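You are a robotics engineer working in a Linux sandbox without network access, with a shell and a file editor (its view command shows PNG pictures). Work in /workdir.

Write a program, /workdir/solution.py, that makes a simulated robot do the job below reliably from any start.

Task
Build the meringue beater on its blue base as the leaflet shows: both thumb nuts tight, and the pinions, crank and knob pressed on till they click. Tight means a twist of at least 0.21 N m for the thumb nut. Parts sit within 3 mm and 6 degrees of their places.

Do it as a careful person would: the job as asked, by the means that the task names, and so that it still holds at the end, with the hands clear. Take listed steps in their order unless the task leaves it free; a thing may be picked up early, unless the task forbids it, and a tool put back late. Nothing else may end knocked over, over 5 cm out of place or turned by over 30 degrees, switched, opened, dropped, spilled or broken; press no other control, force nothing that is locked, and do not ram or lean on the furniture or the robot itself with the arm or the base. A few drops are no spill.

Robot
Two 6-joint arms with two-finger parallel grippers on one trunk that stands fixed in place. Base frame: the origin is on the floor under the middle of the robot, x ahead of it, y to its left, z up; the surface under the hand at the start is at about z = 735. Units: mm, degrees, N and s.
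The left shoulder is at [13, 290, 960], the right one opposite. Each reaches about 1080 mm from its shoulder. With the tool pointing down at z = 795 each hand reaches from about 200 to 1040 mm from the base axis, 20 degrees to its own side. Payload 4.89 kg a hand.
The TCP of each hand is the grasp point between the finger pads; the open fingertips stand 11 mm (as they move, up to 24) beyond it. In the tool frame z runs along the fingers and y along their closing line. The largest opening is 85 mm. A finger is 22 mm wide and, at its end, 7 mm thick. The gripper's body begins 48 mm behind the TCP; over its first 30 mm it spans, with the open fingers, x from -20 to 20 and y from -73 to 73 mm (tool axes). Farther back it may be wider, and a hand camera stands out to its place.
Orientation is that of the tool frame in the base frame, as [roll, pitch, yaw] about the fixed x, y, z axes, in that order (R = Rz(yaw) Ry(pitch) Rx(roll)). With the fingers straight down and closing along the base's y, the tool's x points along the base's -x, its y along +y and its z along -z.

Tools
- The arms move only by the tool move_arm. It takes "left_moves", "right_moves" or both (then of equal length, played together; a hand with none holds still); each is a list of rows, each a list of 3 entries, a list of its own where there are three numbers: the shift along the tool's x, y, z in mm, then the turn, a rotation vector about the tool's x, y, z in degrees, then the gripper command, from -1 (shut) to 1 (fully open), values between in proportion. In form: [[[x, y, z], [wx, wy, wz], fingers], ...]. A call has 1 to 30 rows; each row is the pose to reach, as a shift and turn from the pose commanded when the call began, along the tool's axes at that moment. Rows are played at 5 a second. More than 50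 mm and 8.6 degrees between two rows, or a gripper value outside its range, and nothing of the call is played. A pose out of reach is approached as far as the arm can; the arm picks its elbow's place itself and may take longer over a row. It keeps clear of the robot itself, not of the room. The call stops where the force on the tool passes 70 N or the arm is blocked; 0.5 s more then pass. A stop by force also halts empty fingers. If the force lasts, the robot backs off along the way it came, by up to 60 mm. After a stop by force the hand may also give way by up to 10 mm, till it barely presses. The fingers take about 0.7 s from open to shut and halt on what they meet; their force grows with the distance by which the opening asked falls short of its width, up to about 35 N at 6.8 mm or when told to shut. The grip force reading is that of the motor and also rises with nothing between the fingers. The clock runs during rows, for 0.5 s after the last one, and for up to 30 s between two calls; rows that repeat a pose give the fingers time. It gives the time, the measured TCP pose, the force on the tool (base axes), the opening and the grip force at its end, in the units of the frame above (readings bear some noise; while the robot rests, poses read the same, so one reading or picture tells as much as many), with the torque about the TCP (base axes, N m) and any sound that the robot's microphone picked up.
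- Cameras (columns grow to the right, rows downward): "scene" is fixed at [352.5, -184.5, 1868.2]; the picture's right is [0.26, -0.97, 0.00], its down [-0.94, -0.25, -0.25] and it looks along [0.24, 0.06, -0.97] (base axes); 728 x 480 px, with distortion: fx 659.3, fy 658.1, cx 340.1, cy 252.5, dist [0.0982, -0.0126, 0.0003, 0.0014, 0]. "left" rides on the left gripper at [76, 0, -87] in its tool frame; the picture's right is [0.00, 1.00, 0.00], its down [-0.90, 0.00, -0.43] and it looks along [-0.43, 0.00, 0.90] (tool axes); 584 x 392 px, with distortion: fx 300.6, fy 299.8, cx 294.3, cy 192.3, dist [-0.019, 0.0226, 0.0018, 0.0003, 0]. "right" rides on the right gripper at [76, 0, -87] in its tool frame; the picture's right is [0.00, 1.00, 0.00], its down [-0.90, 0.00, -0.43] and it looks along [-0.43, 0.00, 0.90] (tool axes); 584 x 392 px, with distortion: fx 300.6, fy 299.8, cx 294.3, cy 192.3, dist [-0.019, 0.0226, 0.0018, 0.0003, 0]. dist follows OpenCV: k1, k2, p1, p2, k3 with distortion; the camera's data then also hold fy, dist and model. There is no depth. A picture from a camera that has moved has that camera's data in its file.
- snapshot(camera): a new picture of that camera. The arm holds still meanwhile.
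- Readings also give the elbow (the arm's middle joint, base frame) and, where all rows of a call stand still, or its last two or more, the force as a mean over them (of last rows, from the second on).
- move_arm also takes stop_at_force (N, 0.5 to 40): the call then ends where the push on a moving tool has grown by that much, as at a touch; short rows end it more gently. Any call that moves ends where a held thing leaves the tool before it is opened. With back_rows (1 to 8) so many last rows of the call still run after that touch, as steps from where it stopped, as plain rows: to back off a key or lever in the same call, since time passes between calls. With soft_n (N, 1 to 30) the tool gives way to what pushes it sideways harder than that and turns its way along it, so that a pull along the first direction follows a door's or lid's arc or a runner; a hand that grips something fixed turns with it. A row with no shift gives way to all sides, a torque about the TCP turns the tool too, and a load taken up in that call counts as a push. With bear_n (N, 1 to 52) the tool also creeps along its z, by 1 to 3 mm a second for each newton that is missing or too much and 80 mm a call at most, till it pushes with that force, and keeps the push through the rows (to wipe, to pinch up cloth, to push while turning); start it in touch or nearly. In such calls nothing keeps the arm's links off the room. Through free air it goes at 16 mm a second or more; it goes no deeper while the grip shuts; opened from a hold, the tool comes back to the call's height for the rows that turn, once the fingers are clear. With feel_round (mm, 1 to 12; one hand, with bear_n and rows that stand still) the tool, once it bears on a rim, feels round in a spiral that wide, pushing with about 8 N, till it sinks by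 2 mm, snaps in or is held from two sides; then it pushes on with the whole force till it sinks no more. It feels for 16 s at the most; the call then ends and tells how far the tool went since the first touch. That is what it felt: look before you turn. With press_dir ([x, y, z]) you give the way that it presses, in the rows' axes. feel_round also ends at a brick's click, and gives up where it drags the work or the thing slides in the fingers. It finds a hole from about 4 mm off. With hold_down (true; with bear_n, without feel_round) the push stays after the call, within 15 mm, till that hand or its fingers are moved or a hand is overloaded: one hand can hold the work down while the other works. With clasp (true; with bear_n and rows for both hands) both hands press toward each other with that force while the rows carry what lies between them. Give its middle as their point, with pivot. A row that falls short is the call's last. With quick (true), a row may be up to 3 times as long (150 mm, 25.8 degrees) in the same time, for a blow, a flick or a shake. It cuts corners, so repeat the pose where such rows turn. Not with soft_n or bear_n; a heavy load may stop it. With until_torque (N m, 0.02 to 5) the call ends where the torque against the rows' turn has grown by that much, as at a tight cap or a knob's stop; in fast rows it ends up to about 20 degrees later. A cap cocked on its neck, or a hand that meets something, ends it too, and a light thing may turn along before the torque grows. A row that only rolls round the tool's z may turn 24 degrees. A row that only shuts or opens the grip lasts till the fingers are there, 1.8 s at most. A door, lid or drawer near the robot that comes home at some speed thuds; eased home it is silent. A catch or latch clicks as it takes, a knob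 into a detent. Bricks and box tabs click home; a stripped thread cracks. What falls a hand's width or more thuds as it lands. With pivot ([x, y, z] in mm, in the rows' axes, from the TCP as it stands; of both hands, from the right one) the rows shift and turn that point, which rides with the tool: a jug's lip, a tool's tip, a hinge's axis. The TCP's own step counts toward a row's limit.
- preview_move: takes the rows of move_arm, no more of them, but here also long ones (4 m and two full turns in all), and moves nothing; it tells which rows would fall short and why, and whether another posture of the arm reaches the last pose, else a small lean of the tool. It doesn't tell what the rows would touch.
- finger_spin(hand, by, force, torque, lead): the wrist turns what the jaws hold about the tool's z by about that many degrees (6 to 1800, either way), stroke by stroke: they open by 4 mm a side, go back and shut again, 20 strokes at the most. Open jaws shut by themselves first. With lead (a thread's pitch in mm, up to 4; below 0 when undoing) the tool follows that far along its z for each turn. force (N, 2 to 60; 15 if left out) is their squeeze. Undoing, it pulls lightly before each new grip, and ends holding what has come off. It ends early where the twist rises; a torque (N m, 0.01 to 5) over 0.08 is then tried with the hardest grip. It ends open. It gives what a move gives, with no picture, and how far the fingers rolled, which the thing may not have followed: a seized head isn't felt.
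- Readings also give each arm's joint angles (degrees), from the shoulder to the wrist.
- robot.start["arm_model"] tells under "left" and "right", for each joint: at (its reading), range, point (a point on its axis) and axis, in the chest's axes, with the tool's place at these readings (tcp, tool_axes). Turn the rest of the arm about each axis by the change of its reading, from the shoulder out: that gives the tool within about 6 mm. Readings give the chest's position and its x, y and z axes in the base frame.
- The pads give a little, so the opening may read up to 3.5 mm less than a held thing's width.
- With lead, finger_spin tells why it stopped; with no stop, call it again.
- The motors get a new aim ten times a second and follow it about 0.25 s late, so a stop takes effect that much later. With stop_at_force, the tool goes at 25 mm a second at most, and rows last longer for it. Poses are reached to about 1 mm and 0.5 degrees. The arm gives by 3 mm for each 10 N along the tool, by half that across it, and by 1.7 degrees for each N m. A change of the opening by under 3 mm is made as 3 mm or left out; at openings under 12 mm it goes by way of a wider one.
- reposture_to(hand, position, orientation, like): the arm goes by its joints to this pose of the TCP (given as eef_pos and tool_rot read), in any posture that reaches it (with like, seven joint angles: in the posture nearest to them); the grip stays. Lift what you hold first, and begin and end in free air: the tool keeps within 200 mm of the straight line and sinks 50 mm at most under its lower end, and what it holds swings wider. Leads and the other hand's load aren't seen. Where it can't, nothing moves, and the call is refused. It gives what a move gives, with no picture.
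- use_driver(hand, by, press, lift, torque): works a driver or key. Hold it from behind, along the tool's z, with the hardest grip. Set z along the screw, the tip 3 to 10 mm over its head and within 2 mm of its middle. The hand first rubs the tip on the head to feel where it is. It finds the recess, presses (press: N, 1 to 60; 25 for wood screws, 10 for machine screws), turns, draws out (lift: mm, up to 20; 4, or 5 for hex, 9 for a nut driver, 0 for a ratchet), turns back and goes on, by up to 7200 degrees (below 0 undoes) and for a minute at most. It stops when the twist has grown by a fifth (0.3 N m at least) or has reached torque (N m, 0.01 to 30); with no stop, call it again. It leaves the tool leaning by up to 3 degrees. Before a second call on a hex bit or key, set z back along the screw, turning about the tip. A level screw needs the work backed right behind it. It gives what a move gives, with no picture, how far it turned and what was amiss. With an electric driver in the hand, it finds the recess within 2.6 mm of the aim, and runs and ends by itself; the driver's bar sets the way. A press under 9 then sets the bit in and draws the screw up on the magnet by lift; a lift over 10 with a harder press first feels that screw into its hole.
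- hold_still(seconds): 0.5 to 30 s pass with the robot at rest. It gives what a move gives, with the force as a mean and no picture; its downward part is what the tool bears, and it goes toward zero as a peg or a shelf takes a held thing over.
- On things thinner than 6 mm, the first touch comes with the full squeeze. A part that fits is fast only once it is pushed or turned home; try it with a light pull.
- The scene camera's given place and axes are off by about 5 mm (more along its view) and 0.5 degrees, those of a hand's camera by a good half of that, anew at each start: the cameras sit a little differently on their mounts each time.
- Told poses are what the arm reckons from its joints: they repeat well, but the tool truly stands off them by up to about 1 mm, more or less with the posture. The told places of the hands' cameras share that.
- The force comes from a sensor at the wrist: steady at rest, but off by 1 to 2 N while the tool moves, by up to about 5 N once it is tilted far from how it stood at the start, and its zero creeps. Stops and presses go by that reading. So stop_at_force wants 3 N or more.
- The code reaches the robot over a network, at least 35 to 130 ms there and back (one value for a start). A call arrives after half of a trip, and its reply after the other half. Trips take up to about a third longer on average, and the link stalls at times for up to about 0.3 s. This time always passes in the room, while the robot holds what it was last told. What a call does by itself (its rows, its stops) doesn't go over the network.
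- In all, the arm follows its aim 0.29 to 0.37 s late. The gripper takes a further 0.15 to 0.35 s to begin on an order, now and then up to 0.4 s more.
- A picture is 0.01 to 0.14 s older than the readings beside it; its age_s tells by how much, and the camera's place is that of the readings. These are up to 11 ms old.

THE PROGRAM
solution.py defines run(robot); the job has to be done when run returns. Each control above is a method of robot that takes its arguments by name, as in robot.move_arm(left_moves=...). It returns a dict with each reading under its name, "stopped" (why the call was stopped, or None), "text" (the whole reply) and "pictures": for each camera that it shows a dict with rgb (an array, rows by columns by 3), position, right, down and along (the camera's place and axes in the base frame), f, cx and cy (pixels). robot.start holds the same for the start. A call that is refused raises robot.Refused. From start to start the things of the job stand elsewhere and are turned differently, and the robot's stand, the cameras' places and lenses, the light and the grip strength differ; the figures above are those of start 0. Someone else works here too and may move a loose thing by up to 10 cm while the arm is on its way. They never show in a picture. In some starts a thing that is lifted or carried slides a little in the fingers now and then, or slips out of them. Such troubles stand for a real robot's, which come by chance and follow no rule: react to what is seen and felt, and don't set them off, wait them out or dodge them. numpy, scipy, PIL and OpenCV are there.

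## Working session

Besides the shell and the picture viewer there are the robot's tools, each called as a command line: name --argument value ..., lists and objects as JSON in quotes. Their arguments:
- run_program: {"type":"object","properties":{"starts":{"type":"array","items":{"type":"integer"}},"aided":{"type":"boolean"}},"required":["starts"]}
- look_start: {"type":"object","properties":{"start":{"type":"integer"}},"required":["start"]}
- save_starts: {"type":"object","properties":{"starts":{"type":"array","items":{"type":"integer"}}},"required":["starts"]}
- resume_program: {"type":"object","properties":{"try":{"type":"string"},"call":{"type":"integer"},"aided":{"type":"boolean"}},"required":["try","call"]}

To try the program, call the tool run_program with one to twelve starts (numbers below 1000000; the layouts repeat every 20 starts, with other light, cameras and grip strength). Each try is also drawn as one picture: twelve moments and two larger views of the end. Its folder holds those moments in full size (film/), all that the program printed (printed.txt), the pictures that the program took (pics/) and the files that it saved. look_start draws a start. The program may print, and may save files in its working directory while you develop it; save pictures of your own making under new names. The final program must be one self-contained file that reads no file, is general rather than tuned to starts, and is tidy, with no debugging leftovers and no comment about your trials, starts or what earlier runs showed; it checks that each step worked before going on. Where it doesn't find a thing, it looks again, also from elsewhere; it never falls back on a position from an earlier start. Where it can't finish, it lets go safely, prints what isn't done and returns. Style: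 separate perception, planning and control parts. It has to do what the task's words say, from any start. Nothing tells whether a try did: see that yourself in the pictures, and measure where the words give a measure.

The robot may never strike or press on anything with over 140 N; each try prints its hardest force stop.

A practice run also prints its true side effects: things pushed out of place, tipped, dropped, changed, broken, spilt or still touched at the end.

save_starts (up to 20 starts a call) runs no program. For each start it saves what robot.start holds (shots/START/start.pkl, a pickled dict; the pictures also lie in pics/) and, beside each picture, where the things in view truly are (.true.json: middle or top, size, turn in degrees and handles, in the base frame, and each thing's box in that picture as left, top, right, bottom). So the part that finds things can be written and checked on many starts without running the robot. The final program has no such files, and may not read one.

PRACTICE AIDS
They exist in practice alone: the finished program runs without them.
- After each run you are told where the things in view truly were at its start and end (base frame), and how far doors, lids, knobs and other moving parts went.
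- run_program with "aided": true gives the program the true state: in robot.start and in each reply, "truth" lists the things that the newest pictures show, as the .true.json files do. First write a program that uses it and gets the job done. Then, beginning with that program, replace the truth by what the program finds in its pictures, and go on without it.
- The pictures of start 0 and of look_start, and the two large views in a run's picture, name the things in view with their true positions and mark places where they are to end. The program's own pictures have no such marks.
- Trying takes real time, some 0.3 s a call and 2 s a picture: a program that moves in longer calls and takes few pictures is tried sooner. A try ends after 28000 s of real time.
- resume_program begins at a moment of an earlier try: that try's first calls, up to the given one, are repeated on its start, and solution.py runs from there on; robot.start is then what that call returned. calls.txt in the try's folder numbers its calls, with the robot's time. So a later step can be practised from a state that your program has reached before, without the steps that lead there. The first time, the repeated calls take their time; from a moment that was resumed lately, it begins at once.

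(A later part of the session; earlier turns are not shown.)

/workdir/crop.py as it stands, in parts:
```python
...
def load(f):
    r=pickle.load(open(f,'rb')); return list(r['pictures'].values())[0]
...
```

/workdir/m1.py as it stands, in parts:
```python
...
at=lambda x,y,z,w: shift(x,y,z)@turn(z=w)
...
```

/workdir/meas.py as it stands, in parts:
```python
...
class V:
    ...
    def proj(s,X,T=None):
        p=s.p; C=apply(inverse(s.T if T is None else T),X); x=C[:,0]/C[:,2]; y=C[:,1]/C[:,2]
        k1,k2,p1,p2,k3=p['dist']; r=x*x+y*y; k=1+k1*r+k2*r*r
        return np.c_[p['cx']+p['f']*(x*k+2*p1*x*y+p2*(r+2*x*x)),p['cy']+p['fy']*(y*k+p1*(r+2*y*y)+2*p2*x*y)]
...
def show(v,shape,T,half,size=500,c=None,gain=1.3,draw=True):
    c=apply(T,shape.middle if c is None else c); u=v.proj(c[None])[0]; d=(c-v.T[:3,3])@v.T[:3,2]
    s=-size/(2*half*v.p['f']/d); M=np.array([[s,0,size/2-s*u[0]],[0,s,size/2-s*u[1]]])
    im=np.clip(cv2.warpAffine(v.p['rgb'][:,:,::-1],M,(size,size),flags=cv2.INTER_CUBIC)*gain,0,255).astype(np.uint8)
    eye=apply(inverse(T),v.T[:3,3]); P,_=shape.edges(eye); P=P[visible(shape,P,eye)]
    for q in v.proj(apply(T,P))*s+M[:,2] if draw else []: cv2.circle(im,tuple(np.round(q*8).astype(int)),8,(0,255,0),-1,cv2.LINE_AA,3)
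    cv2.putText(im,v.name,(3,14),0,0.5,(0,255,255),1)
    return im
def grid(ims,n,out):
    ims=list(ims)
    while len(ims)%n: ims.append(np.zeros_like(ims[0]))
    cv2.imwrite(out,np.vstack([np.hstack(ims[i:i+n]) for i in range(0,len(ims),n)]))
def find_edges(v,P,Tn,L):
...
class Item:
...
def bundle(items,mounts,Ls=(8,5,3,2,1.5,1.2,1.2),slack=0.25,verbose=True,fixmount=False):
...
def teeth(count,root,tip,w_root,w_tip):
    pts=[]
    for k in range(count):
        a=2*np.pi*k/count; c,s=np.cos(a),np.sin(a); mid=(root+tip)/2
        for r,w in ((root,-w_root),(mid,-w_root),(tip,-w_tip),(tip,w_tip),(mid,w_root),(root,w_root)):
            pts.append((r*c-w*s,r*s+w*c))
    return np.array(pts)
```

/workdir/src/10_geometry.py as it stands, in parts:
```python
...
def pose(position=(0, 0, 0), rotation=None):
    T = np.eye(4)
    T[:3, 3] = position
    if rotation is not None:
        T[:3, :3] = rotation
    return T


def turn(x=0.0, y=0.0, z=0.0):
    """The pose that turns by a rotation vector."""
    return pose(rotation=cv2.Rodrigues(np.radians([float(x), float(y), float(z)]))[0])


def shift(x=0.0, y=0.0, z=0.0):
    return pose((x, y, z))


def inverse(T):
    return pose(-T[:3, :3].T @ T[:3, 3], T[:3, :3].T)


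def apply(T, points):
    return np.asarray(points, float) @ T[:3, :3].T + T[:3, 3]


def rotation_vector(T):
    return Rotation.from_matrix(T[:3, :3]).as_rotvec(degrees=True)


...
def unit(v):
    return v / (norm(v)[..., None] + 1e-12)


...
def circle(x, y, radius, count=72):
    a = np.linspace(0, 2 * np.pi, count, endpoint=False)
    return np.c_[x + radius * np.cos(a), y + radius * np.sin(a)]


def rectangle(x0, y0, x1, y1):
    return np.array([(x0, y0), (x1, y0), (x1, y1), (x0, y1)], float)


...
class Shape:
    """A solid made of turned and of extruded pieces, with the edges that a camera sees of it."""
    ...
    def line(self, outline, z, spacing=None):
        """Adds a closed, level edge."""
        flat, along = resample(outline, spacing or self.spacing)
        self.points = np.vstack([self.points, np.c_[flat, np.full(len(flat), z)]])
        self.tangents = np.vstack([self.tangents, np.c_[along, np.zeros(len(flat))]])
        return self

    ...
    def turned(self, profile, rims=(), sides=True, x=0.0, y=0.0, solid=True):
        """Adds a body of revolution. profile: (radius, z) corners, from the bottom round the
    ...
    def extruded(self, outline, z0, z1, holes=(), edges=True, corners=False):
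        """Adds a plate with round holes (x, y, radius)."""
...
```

View /workdir/tmp/a.png

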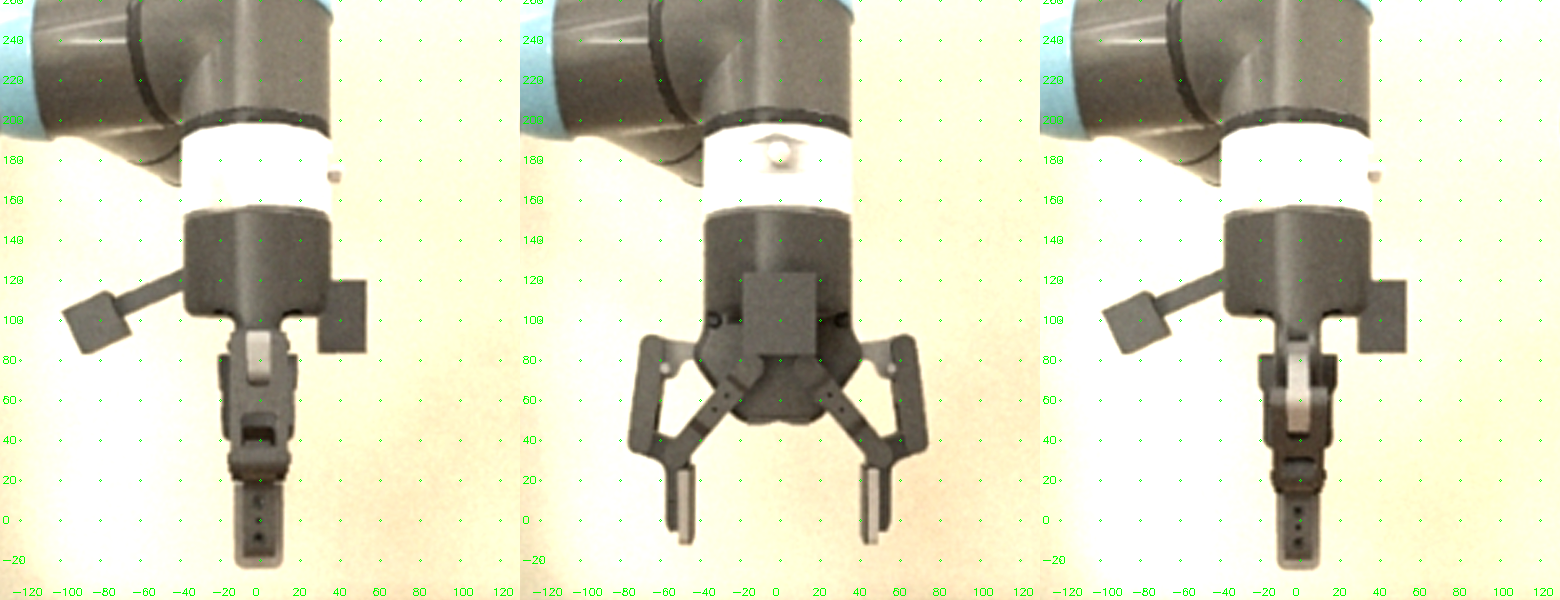

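View /workdir/tmp/b.png

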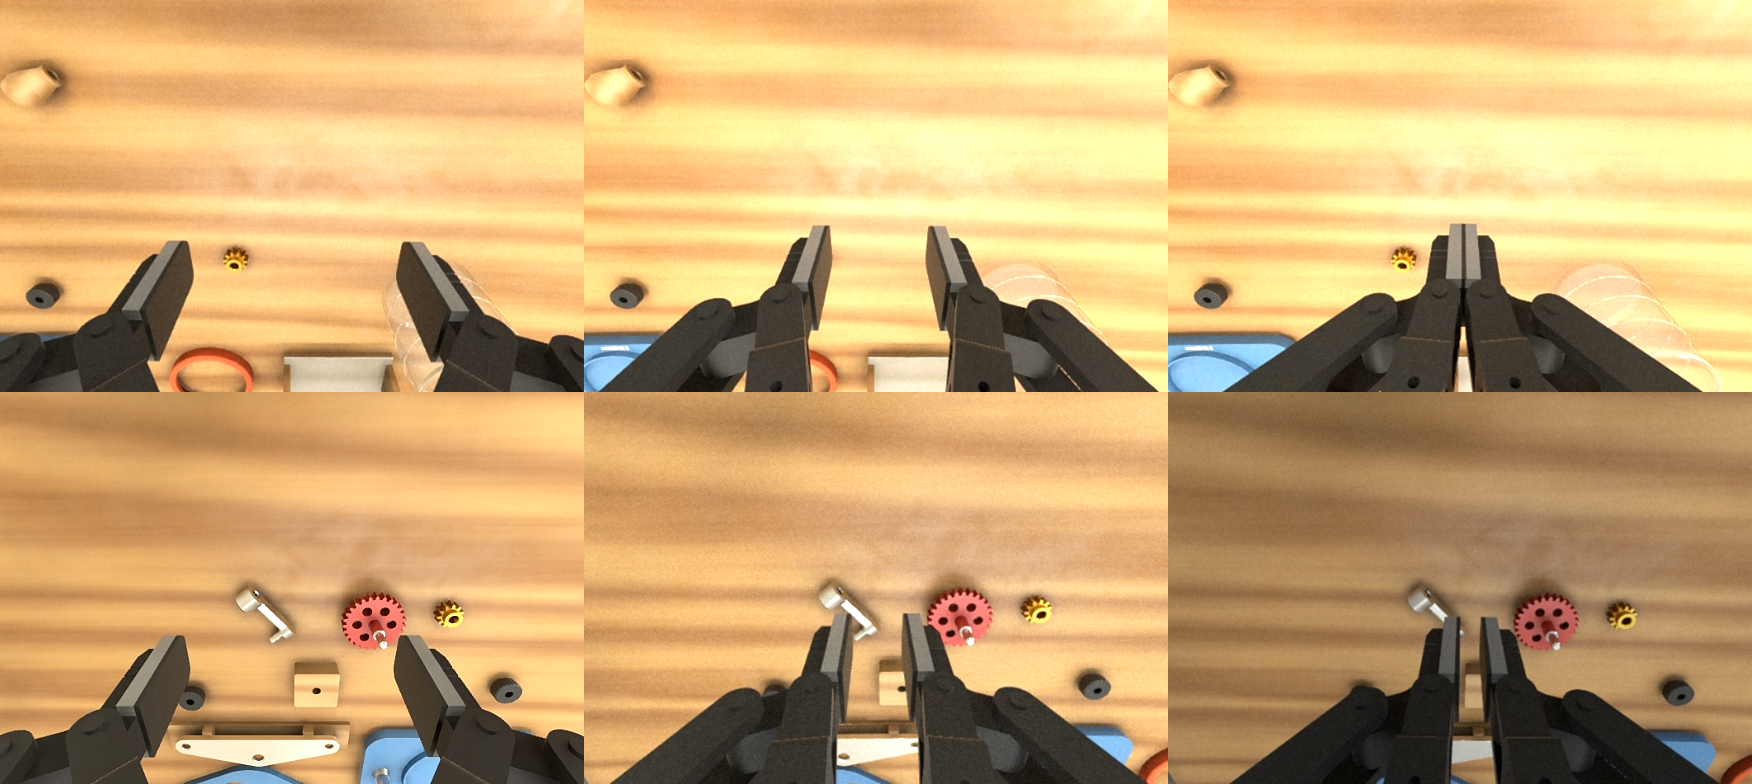

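```bash
cd /workdir
cat > m2.py <<'EOF'
from m1 import *
import sys
def pinion(root,tip,wr,wt,t,hr,h,b):
    return Shape(0.7).extruded(teeth(11,root,tip,wr,wt),0,t).turned([(b,t),(hr,t),(hr,h),(b,h)],rims=(2,3))
M={}; items=[]; VV={}
G=dict(root=25.3,tip=29.5,wr=1.6,wt=.7,z0=16,z1=24,hd=15.4,hr=4.25,r1=5.5,z2=42.5,r2=3.55,z3=56)
Pn=dict(root=7.7,tip=12.1,wr=1.5,wt=0.6,t=10,hr=7.8,h=16,b=4.8)
for s in (3,23,43,63):
    views=[]
    for h in ('left','right'):
        for k in range(10):
            v=V(f'runs/005_start{s}/{h}{k}.pkl'); v.key=f'{s}{h}'; views.append(v)
    VV[s]=views
    C=at(453,-278,744,41)@turn(x=90)@turn(z=-2.4)@shift(-23,0,-13)
    its=[Item('gear',gear,G,at(451,-176,735,151),views,fixed=G),Item('nut',nut,dict(r=13.7,z0=6,z1=16,b=4),at(543,-20,735,0),views,'xy',fixed=['r','z0','z1','b']),
      Item('pinion',pinion,Pn,at(451,-100,735,104),views,fixed=Pn),
      Item('bridge',bridge,dict(px=82,er=12,gy=19.6,gr=16,t=5,h1=5.75,h2=6.4),at(619,-290,751,-90),views,'xyw',fixed=['px','er','gy','gr','t','h1','h2'])]
    m={}
    bundle(its[1:2]+its[3:],m,Ls=(10,8,5),verbose=False)
    bundle(its,m,Ls=(5,4,3,2),verbose=False)
    its[0].keys=list(G); its[2].keys=list(Pn); its[3].keys=['er','gy','gr','t']; its[1].keys=['r','z0','z1','b']
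    bundle(its,m,Ls=(2,1.5,1.2,1.2,1.2)); M.update(m)
pickle.dump(M,open('tmp/mounts.pkl','wb'))
grid([show(VV[63][j],it.fn(**it.dims),it.T,half,330) for it,half in ((its[0],36),(its[2],16)) for j in (1,8,11,18)],4,'tmp/a.png')
EOF
time python3 m2.py
```

```text
mount 3left [-0.84 -0.74 -2.49 -0.24  0.15 -0.28] [0.1  0.11 0.18 0.01 0.02 0.02]
mount 3right [-0.49  0.77 -3.92 -0.    0.14  0.23] [0.11 0.1  0.19 0.01 0.02 0.02]
slack [0.68 0.38 0.61]
gear [ 451.13 -176.03  735.  ] yaw 150.63 tilt 0.0 root=25.18 tip=29.14 wr=1.58 wt=0.78 z0=15.70 z1=24.33 hd=15.44 hr=4.23 r1=5.47 z2=41.42 r2=3.51 z3=55.34 [0.22 0.24]
nut [543.46 -20.62 735.  ] yaw 0.00 tilt 0.0 r=13.75 z0=6.05 z1=15.29 b=3.80 [0.15 0.24]
pinion [ 451.1  -100.28  735.  ] yaw 107.20 tilt 0.0 root=7.65 tip=12.13 wr=1.21 wt=0.12 t=9.99 hr=8.00 h=16.06 b=4.62 [0.24 0.21]
bridge [ 619.23 -290.02  751.  ] yaw -89.92 tilt 0.0 er=12.17 gy=19.55 gr=15.65 t=5.90 [0.11 0.25]
mount 23left [-0.18 -2.19  0.34 -0.14  0.15 -0.18] [0.1  0.1  0.17 0.01 0.02 0.02]
mount 23right [ 0.33 -1.41 -3.77 -0.04  0.13 -0.01] [0.1  0.1  0.17 0.01 0.02 0.02]
slack [0.11 0.26 0.2 ]
gear [ 450.98 -176.42  735.  ] yaw 150.80 tilt 0.0 root=25.24 tip=29.14 wr=1.60 wt=0.77 z0=15.23 z1=24.26 hd=15.48 hr=4.32 r1=5.50 z2=41.33 r2=3.56 z3=54.83 [0.2  0.27]
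nut [543.41 -20.63 735.  ] yaw 0.00 tilt 0.0 r=13.82 z0=6.00 z1=15.17 b=3.90 [0.14 0.28]
pinion [ 450.87 -100.44  735.  ] yaw 108.69 tilt 0.0 root=7.69 tip=12.22 wr=1.50 wt=0.33 t=9.74 hr=8.04 h=16.03 b=4.69 [0.25 0.23]
bridge [ 619.32 -290.34  751.  ] yaw -89.93 tilt 0.0 er=12.12 gy=19.30 gr=15.85 t=5.93 [0.09 0.28]
mount 43left [-0.57  0.52 -0.94 -0.1   0.14  0.28] [0.1  0.1  0.17 0.01 0.02 0.02]
mount 43right [-0.76  0.77  1.46 -0.1   0.44  0.08] [0.1  0.1  0.17 0.01 0.02 0.02]
slack [0.26 0.15 0.15]
gear [ 451.16 -176.09  735.  ] yaw 150.72 tilt 0.0 root=25.26 tip=29.24 wr=1.58 wt=0.79 z0=15.50 z1=24.02 hd=15.49 hr=4.27 r1=5.49 z2=41.81 r2=3.54 z3=55.81 [0.21 0.25]
nut [543.56 -20.26 735.  ] yaw 0.00 tilt 0.0 r=13.75 z0=5.81 z1=15.04 b=3.96 [0.13 0.25]
pinion [ 451.03 -100.27  735.  ] yaw 111.39 tilt 0.0 root=7.72 tip=12.42 wr=1.58 wt=0.88 t=9.90 hr=8.06 h=15.92 b=4.74 [0.21 0.33]
bridge [ 619.42 -289.93  751.  ] yaw -89.89 tilt 0.0 er=12.18 gy=19.52 gr=15.82 t=5.93 [0.09 0.26]
mount 63left [-1.16 -1.6   1.06 -0.14  0.02 -0.17] [0.1  0.11 0.19 0.01 0.02 0.03]
mount 63right [-3.68 -0.45 -1.71  0.09  0.24 -0.44] [0.11 0.11 0.19 0.01 0.02 0.03]
slack [0.52 0.45 0.42]
gear [ 451.08 -176.38  735.  ] yaw 150.64 tilt 0.0 root=25.25 tip=29.22 wr=1.58 wt=0.81 z0=15.53 z1=24.24 hd=15.47 hr=4.27 r1=5.45 z2=41.58 r2=3.53 z3=55.28 [0.23 0.19]
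nut [543.76 -21.39 735.  ] yaw 0.00 tilt 0.0 r=13.78 z0=6.23 z1=15.30 b=3.90 [0.17 0.24]
pinion [ 450.95 -100.16  735.  ] yaw 104.23 tilt 0.0 root=7.70 tip=12.05 wr=1.55 wt=0.31 t=9.73 hr=7.97 h=15.64 b=4.76 [0.28 0.13]
bridge [ 619.14 -291.    751.  ] yaw -90.03 tilt 0.0 er=12.20 gy=19.31 gr=15.85 t=5.93 [0.1  0.23]
real	0m28.010s
user	0m53.392s
sys	0m1.275s
```

View /workdir/tmp/a.png

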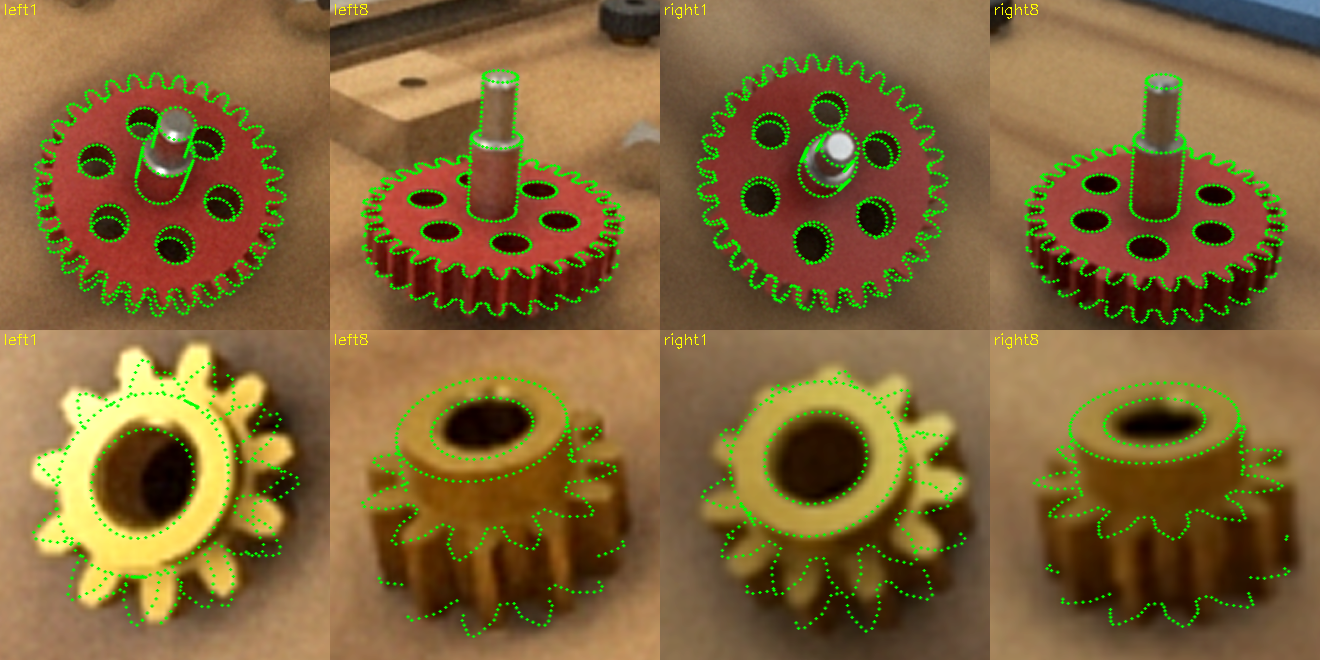

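```bash
cd /workdir
cat > m3.py <<'EOF'
from meas import *
import glob
M=pickle.load(open('tmp/mounts.pkl','rb'))
H={}
for s in (3,23,43,63):
    for h in ('left','right'):
        vs=[V(f) for f in sorted(glob.glob(f'runs/005_start{s}/{h}[0-9].pkl'))]
        rel=[inverse(pose(v.state[h+'_eef_pos'],Rotation.from_euler('xyz',v.state[h+'_tool_rot'],degrees=True).as_matrix()))@v.told for v in vs]
        told=pose(np.mean([r[:3,3] for r in rel],0),Rotation.from_matrix([r[:3,:3] for r in rel]).mean().as_matrix())
        m=M[f'{s}{h}']; C=told@shift(*m[:3])@turn(*m[3:])
        for v in vs: v.T=C
        H[f'{s}{h}']=(vs,told,C)
        if __name__=='__main__': print(s,h,told[:3,3],rotation_vector(told),C[:3,3],np.mean([v.state[h+'_width'] for v in vs]))
if __name__=='__main__':
    sh=Shape(1.5)
    for sg in (1,-1): sh.extruded(rectangle(-11,min(sg*42.6,sg*50.1),11,max(sg*42.6,sg*50.1)),-26.5,11,corners=True)
    ims=[show(H[k][0][j],sh,np.eye(4),32,420,c=(0,sg*50,-8),gain=2.2) for k,j in (('3left',1),('43right',2),('63right',0),('23left',5)) for sg in (1,-1)]
    grid(ims,4,'tmp/a.png')
EOF
python3 m3.py
```

```text
3 left [ 75.71   0.18 -86.22] [-19.94 -20.    88.41] [ 77.45  -0.65 -88.15] 85.29999999999998
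3 right [ 74.99   0.49 -85.16] [-19.96 -19.96  88.43] [ 75.97  -0.   -89.04] 85.29999999999998
23 left [ 75.72   0.11 -86.27] [-19.97 -20.02  88.37] [ 77.55  -0.07 -85.02] 85.20000000000002
23 right [ 75.     0.49 -85.14] [-19.99 -19.96  88.39] [ 77.9    0.83 -87.93] 85.20000000000002
43 left [ 75.76   0.12 -86.34] [-20.   -20.02  88.45] [ 75.7   -0.44 -87.41] 85.29999999999998
43 right [ 74.95   0.52 -85.19] [-19.95 -20.02  88.42] [ 73.63  -0.24 -84.21] 85.29999999999998
63 left [ 75.81   0.14 -86.24] [-19.96 -20.06  88.39] [ 76.8   -1.02 -84.59] 85.29999999999998
63 right [ 75.05   0.55 -85.14] [-19.93 -20.01  88.39] [ 76.19  -3.13 -86.5 ] 85.29999999999998
```

View /workdir/tmp/a.png

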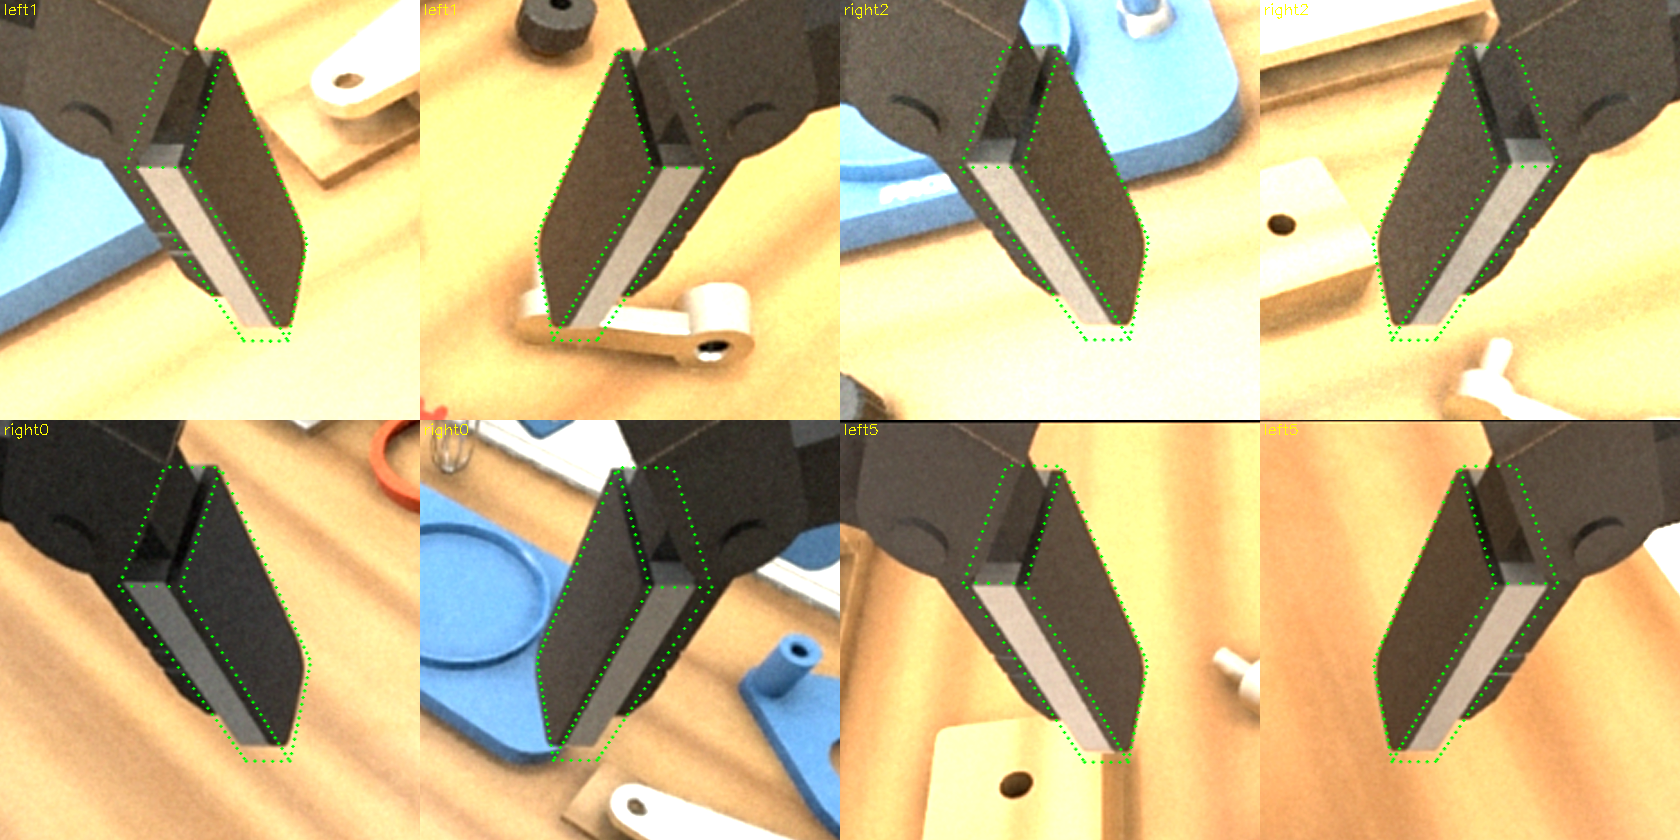

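```bash
cd /workdir; cat > m4.py <<'EOF'
from m3 import *
import copy
def segs(d):
    a=42.6
    S=[((11,d['y1'],-24),(11,d['y1b'],6)),((11,d['y2'],-24),(11,d['y2b'],0)),((d['x3'],a,-22),(d['x3b'],a,5)),((-6,a,d['z4']),(6,a,d['z4b'])),((10,44.6,d['z5']),(10,48.4,d['z5'])),((11,44.6,d['z6']),(11,48.4,d['z6']))]
    P=[];T=[]
    for (p,q),n in zip(S,(16,14,16,10,8,8)):
        p,q=np.array(p,float),np.array(q,float)
        for sg in (1,-1):
            f=np.array([1,sg,1]); t=np.linspace(0,1,n)[:,None]; P.append((p+t*(q-p))*f); T.append(np.tile(unit(q-p)*f,(n,1)))
    return np.vstack(P),np.vstack(T)
D=dict(y1=43.6,y1b=43.6,y2=49.3,y2b=49.3,x3=-10.7,x3b=-10.7,z4=10.7,z4b=10.7,z5=9.5,z6=-26.5)
mean={}
for k,(vs,told,C) in H.items():
    v=copy.copy(vs[0]); v.im=np.mean([u.im for u in vs],0); mean[k]=v
for L in (3,2,1.5,1.5):
    obs=[(v,)+find_edges(v,*segs(D),L) for v in mean.values()]
    f=lambda x: np.concatenate([np.sqrt(w)*((v.proj(segs(dict(zip(D,x)))[0])-q)*n).sum(1) for v,q,n,w in obs])
    r=least_squares(f,list(D.values()),loss='soft_l1',f_scale=0.3); D=dict(zip(D,r.x))
print({k:round(float(v),2) for k,v in D.items()},np.std(r.fun))
P,T=segs(D)
def cal(v,C0):
    v=copy.copy(v); m=np.zeros(6)
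    for L in (12,8,4,2,1.5,1.5):
        v.T=C0@shift(*m[:3])@turn(*m[3:]); q,n,w=find_edges(v,P,T,L)
        f=lambda x: np.r_[np.sqrt(w)*((v.proj(P,C0@shift(*x[:3])@turn(*x[3:]))-q)*n).sum(1)/0.3,x[:3]/3,x[3:]/0.3]
        r=least_squares(f,m,loss='soft_l1',f_scale=L/1.5); m=r.x
    return C0@shift(*m[:3])@turn(*m[3:]),np.std(r.fun[:-6])*0.3
X=np.array([[0,0,15.],[0,0,100],[40,80,100]])
for k,(vs,told,C) in H.items():
    for v in (mean[k],vs[1]):
        C2,e=cal(v,C@shift(0.5,0.5,-0.5)); E=C2@inverse(C)
        print(k,'rot',rotation_vector(E),'err',*(apply(E,X)-X),round(e,2))
EOF
python3 m4.py
```

```text
{'y1': 44.09, 'y1b': 44.06, 'y2': 49.18, 'y2b': 49.14, 'x3': -10.96, 'x3b': -10.91, 'z4': 10.96, 'z4b': 10.89, 'z5': 8.65, 'z6': -26.45} 0.6213422015404492
3left rot [-0.11 -0.06 -0.06] err [ 0.24  0.17 -0.16] [ 0.15  0.33 -0.16] [ 0.23  0.29 -0.28] 0.09
3left rot [-0.16 -0.12 -0.14] err [ 0.22  0.17 -0.21] [ 0.04  0.41 -0.21] [ 0.23  0.31 -0.36] 0.2
3right rot [-0.08 -0.21 -0.06] err [-0.1   0.32 -0.24] [-0.42  0.44 -0.25] [-0.34  0.4  -0.21] 0.14
3right rot [-0.04 -0.21 -0.03] err [-0.09  0.31 -0.27] [-0.4   0.37 -0.27] [-0.37  0.35 -0.18] 0.16
23left rot [-0.04 -0.24  0.04] err [-0.2  -0.05 -0.34] [-0.56  0.01 -0.34] [-0.61  0.03 -0.22] 0.1
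23left rot [-0.07 -0.23  0.  ] err [-0.18 -0.04 -0.34] [-0.51  0.06 -0.35] [-0.51  0.06 -0.29] 0.12
23right rot [ 0.02 -0.32  0.02] err [-0.2   0.04  0.17] [-0.67  0.01  0.17] [-0.7   0.03  0.42] 0.11
23right rot [ 0.04 -0.33  0.05] err [-0.19  0.03  0.16] [-0.68 -0.03  0.15] [-0.75  0.    0.44] 0.13
43left rot [-0.03 -0.09 -0.01] err [-0.28  0.04  0.02] [-0.42  0.07  0.02] [-0.41  0.07  0.05] 0.12
43left rot [-0.1  -0.1  -0.11] err [-0.29  0.03  0.02] [-0.44  0.18  0.02] [-0.29  0.1  -0.04] 0.22
43right rot [-0.06 -0.24 -0.03] err [-0.06  0.05  0.5 ] [-0.42  0.14  0.5 ] [-0.37  0.11  0.58] 0.11
43right rot [-0.06 -0.24 -0.06] err [-0.06  0.03  0.48] [-0.43  0.11  0.48] [-0.35  0.07  0.57] 0.13
63left rot [-0.01 -0.26 -0.05] err [ 0.66 -0.19 -0.79] [ 0.27 -0.18 -0.79] [ 0.34 -0.21 -0.62] 0.09
63left rot [-0.02 -0.2  -0.03] err [ 0.7  -0.16 -0.8 ] [ 0.4  -0.13 -0.8 ] [ 0.44 -0.15 -0.69] 0.15
63right rot [ 0.08 -0.35 -0.14] err [ 0.34 -0.73 -0.09] [-0.18 -0.85 -0.09] [ 0.02 -0.95  0.27] 0.09
63right rot [ 0.11 -0.39 -0.11] err [ 0.32 -0.73 -0.11] [-0.26 -0.89 -0.11] [-0.11 -0.97  0.32] 0.12
```

```bash
cd /workdir; cat > m5.py <<'EOF'
import io,contextlib
with contextlib.redirect_stdout(io.StringIO()): from m4 import *
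def segs(d):
    a=d['a']; x=d['x']
    S=[((x,d['y1'],-24),(x,d['y1b'],6)),((x,d['y2'],-24),(x,d['y2b'],0)),((d['x3'],a,-22),(d['x3b'],a,5)),((-6,a,d['z4']),(6,a,d['z4b'])),((11,44.6,d['z5']),(11,48.4,d['z5'])),((x,44.6,d['z6']),(x,48.4,d['z6']))]
    P=[];T=[]
    for (p,q),n in zip(S,(16,14,16,10,8,8)):
        p,q=np.array(p,float),np.array(q,float)
        for sg in (1,-1):
            f=np.array([1,sg,1]); t=np.linspace(0,1,n)[:,None]; P.append((p+t*(q-p))*f); T.append(np.tile(unit(q-p)*f,(n,1)))
    return np.vstack(P),np.vstack(T)
D.update(a=42.6,x=11,z5=8.0); D0=dict(D); ks=list(mean); E=np.zeros((8,6))
CT=lambda k,e: shift(*e[:3])@turn(*e[3:])@H[k][2]
for L in (4,3,2,1.5,1.5):
    obs=[]
    for k,e in zip(ks,E): mean[k].T=CT(k,e); obs.append(find_edges(mean[k],*segs(D),L))
    def f(x):
        d=dict(zip(D,x)); P=segs(d)[0]; e=x[len(D):].reshape(8,6)
        return np.r_[np.concatenate([np.sqrt(w)*((mean[k].proj(P,CT(k,ee))-q)*n).sum(1)/0.3 for k,ee,(q,n,w) in zip(ks,e,obs)]),(e/[.4,.4,.4,.05,.05,.05]).ravel(),e.mean(0)/[.03,.03,.03,.005,.005,.005],(d['a']-42.6)/0.1,(d['x']-11)/0.1]
    r=least_squares(f,np.r_[list(D.values()),E.ravel()],loss='soft_l1',f_scale=2); E=r.x[len(D):].reshape(8,6); D=dict(zip(D,r.x))
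print({k:round(float(v),2) for k,v in D.items()},np.std(r.fun[:1152])*.3); print(E)
import m4; m4.P,m4.T=segs(D)
for k,(vs,told,C) in H.items():
    C2,e=cal(mean[k],told); Q=C2@inverse(C); print(k,rotation_vector(Q),apply(Q,X[0])-X[0],round(e,2))
EOF
python3 m5.py
```

```text
{'y1': 43.96, 'y1b': 43.95, 'y2': 49.05, 'y2b': 49.02, 'x3': -11.01, 'x3b': -10.96, 'z4': 10.94, 'z4b': 10.91, 'z5': 7.28, 'z6': -26.59, 'a': 42.56, 'x': 11.01} 0.09364702617849857
[[ 0.13  0.16 -0.07 -0.05  0.08  0.  ]
 [-0.15  0.31 -0.11 -0.03  0.02  0.  ]
 [-0.25 -0.06 -0.23 -0.03 -0.03  0.04]
 [-0.21  0.04  0.3   0.01 -0.04  0.02]
 [-0.37  0.03  0.13 -0.01  0.06  0.02]
 [-0.09  0.05  0.61 -0.02 -0.01  0.01]
 [ 0.61 -0.18 -0.68  0.01 -0.03 -0.02]
 [ 0.34 -0.68  0.04  0.11 -0.05 -0.09]]
3left [-0.1   0.19 -0.05] [ 0.2   0.17 -0.03] 0.07
3right [-0.06  0.04 -0.03] [-0.13  0.32 -0.11] 0.11
23left [-0.03 -0.06  0.04] [-0.27 -0.05 -0.24] 0.08
23right [ 0.02 -0.09  0.03] [-0.25  0.04  0.29] 0.11
43left [-0.01  0.13  0.01] [-0.32  0.04  0.15] 0.11
43right [-0.05 -0.01 -0.02] [-0.1   0.05  0.61] 0.07
63left [-0.01 -0.06 -0.05] [ 0.59 -0.19 -0.69] 0.07
63right [ 0.11 -0.13 -0.11] [ 0.29 -0.72  0.02] 0.07
```

```bash
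cd /workdir
cat >> meas.py <<'EOF'
def padsegs():
    S=[((11,43.96,-24),(11,43.96,6)),((11,49.04,-24),(11,49.04,0)),((-11,42.56,-22),(-11,42.56,5)),((-6,42.56,10.93),(6,42.56,10.93)),((11,44.6,7.28),(11,48.4,7.28)),((11,44.6,-26.59),(11,48.4,-26.59))]
    P=[];T=[]
    for (p,q),n in zip(S,(16,14,16,10,8,8)):
        p,q=np.array(p,float),np.array(q,float)
        for sg in (1,-1):
            f=np.array([1,sg,1]); t=np.linspace(0,1,n)[:,None]; P.append((p+t*(q-p))*f); T.append(np.tile(unit(q-p)*f,(n,1)))
    return np.vstack(P),np.vstack(T)
TOLD={'left':shift(75.76,.13,-86.27)@turn(-19.97,-20.02,88.41),'right':shift(75,.51,-85.16)@turn(-19.96,-19.99,88.41)}
def fingercal(vs):
    import copy
    v=copy.copy(vs[0]); v.im=np.mean([u.im for u in vs],0); P,T=padsegs(); C0=TOLD[v.hand]; m=np.zeros(6)
    for L in (14,10,6,4,2,1.5,1.5):
        v.T=C0@shift(*m[:3])@turn(*m[3:]); q,n,w=find_edges(v,P,T,L)
        f=lambda x: np.r_[np.sqrt(w)*((v.proj(P,C0@shift(*x[:3])@turn(*x[3:]))-q)*n).sum(1)/0.3,x[:3]/3,x[3:]/0.3]
        r=least_squares(f,m,loss='soft_l1',f_scale=L/1.5); m=r.x
    print('fingercal',v.hand,m,round(np.std(r.fun[:-6])*.3,2))
    return m
EOF
cat > m6.py <<'EOF'
from m1 import *
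import glob
LV=[V(f) for f in sorted(glob.glob(d+'*.pkl'))]; 
M={h:fingercal([v for v in LV if v.hand==h]) for h in ('left','right')}
def W(*f): return [V(x) for x in f]
def whisk(hr,hz,nz,sr,p0,pr0,pz,pr,f0,f1,fr,cr,cz,tr,tz):
    s=Shape(1.5).turned([(0,0),(6,1),(hr-2,hz-12),(hr,hz),(hr-1.2,hz+12),(3,nz)],rims=())
    return s.turned([(0,nz),(sr,nz),(sr,p0),(pr0,p0),(pr,pz),(pr,f0),(fr,f0),(fr,f1),(cr,f1),(cr,cz),(tr,cz),(tr,tz),(0,tz)],rims=(3,4,6,7,8,9,11))
def knob(r0,z1,r1,z2,r2,z3,r3,r4,b): return Shape(1).turned([(b,0),(r0,0),(r1,z1),(r2,z2),(r3,z3),(r4,36),(0,36)],rims=(0,1,5))
def jar(r,h,rr,rz,ri,z1,z2,z3): return Shape(3).turned([(0,0),(r,0),(r,rz),(rr,rz),(rr,h),(ri,h),(ri,4),(0,4)],rims=(1,3,4,5),solid=False).line(circle(0,0,r),z1).line(circle(0,0,r),z2).line(circle(0,0,r),z3)
def seal(ri,ro,z0,h): return Shape(2).turned([(ri,z0),(ro,z0),(ro,h),(ri,h)],rims=(0,1,2,3))
def rack(a,b,t,ta,tb,z0,h,hx,hr,w):
    s=Shape(3).extruded(rectangle(-a,-b,a,b),0,t).extruded(rectangle(-ta,-tb,ta,tb),z0,h,[(hx,0,hr),(-hx,0,hr)])
    for k in (1,-1): s.extruded(rectangle(min(k*ta,k*(ta-w)),-tb,max(k*ta,k*(ta-w)),tb),t,z0,edges=False,corners=True)
    return s
def leaf(a,l,t): return Shape(6).extruded(rectangle(-a,0,a,l),-t,0)
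e='runs/004_start0/'
items=[Item('whisk',whisk,dict(hr=15,hz=26,nz=65,sr=2.6,p0=104,pr0=15,pz=107,pr=16.5,f0=113,f1=117,fr=20,cr=6,cz=123,tr=3.5,tz=140),at(784,182,735,0),W(d+'whisk_side.pkl',d+'seal_top.pkl',e+'left1.pkl',e+'left0.pkl',d+'jar_side.pkl'),'xy'),
 Item('knob',knob,dict(r0=8,z1=6,r1=8,z2=20,r2=12.5,z3=29,r3=12,r4=8,b=3),at(816,394,746,155)@turn(y=81)@shift(0,0,-18),W(d+'knob_top.pkl',d+'knob_a.pkl'),'xyzuvw'),
 Item('jar',jar,dict(r=49,h=112,rr=50,rz=108,ri=47.5,z1=30,z2=55,z3=80),at(477,150,735,0),W(d+'jar_top.pkl',d+'jar_side.pkl',e+'left0.pkl'),'xy'),
 Item('seal',seal,dict(ri=45.5,ro=53.5,z0=0,h=12),at(720,150,735,0),W(d+'seal_top.pkl',d+'whisk_side.pkl',e+'left1.pkl'),'xy'),
 Item('rack',rack,dict(a=68,b=38,t=5,ta=66,tb=28,z0=120,h=130,hx=32,hr=17.5,w=10),at(685,305,735,-90),W(e+'left0.pkl',e+'left1.pkl'),'xyw'),
 Item('leaf',leaf,dict(a=210,l=297,t=2),at(826,-40,737,-90)@turn(x=62),W('runs/002_start0/all.pkl',e+'left1.pkl',e+'right1.pkl',e+'right0.pkl'),'xyzuvw')]
def pic():
    ims=[]
    for it,half,k in zip(items,(80,28,85,70,120,270),((0,2),(0,1),(0,1),(0,1),(0,1),(0,1))):
        ims+=[show(it.views[j],it.fn(**it.dims),it.T,half,420) for j in k]
    grid(ims,4,'tmp/a.png')
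if __name__=='__main__':
    bundle(items,M,Ls=(8,6,4,3,3,2,2,1.5,1.5),fixmount=True); pic()
EOF
python3 m6.py
```

```text
fingercal left [ 1.37 -0.21  6.8  -0.16  0.11 -0.02] 0.08
fingercal right [ 0.05  2.11 -5.21  0.12 -0.04  0.13] 0.11
mount left [ 1.37 -0.21  6.8  -0.16  0.11 -0.02] [0. 0. 0. 0. 0. 0.]
mount right [ 0.05  2.11 -5.21  0.12 -0.04  0.13] [0. 0. 0. 0. 0. 0.]
slack [0.33 0.2  0.41]
whisk [785.54 182.55 735.  ] yaw 0.00 tilt 0.0 hr=14.84 hz=27.22? nz=68.59? sr=2.48 p0=107.41 pr0=15.29? pz=108.29 pr=16.58 f0=115.64 f1=118.19 fr=20.29 cr=6.97 cz=123.31 tr=4.00 tz=138.04 [0.22 0.42]
knob [832.03 384.7  744.26] yaw -173.33 tilt 84.1 r0=7.39 z1=6.00? r1=7.48 z2=20.00? r2=12.47 z3=29.00? r3=12.10 r4=7.14 b=3.00? [0.23 0.17]
jar [476.85 149.97 735.  ] yaw 0.00 tilt 0.0 r=49.47 h=111.86 rr=49.95 rz=108.51 ri=48.64 z1=30.65 z2=55.57 z3=81.73 [0.26 0.28]
seal [720.48 150.74 735.  ] yaw 0.00 tilt 0.0 ri=45.19 ro=52.53 z0=0.57? h=12.80? [0.19 0.44]
rack [685.78 305.82 735.  ] yaw -90.10 tilt 0.0 a=67.08 b=37.54 t=7.24? ta=67.27 tb=26.11 z0=122.20? h=129.70? hx=34.14 hr=17.76 w=6.99 [0.2  0.41]
leaf [826.06 -39.5  739.5 ] yaw -89.95 tilt 60.1 a=210.62 l=294.37 t=0.00 [0.1  0.45]
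```

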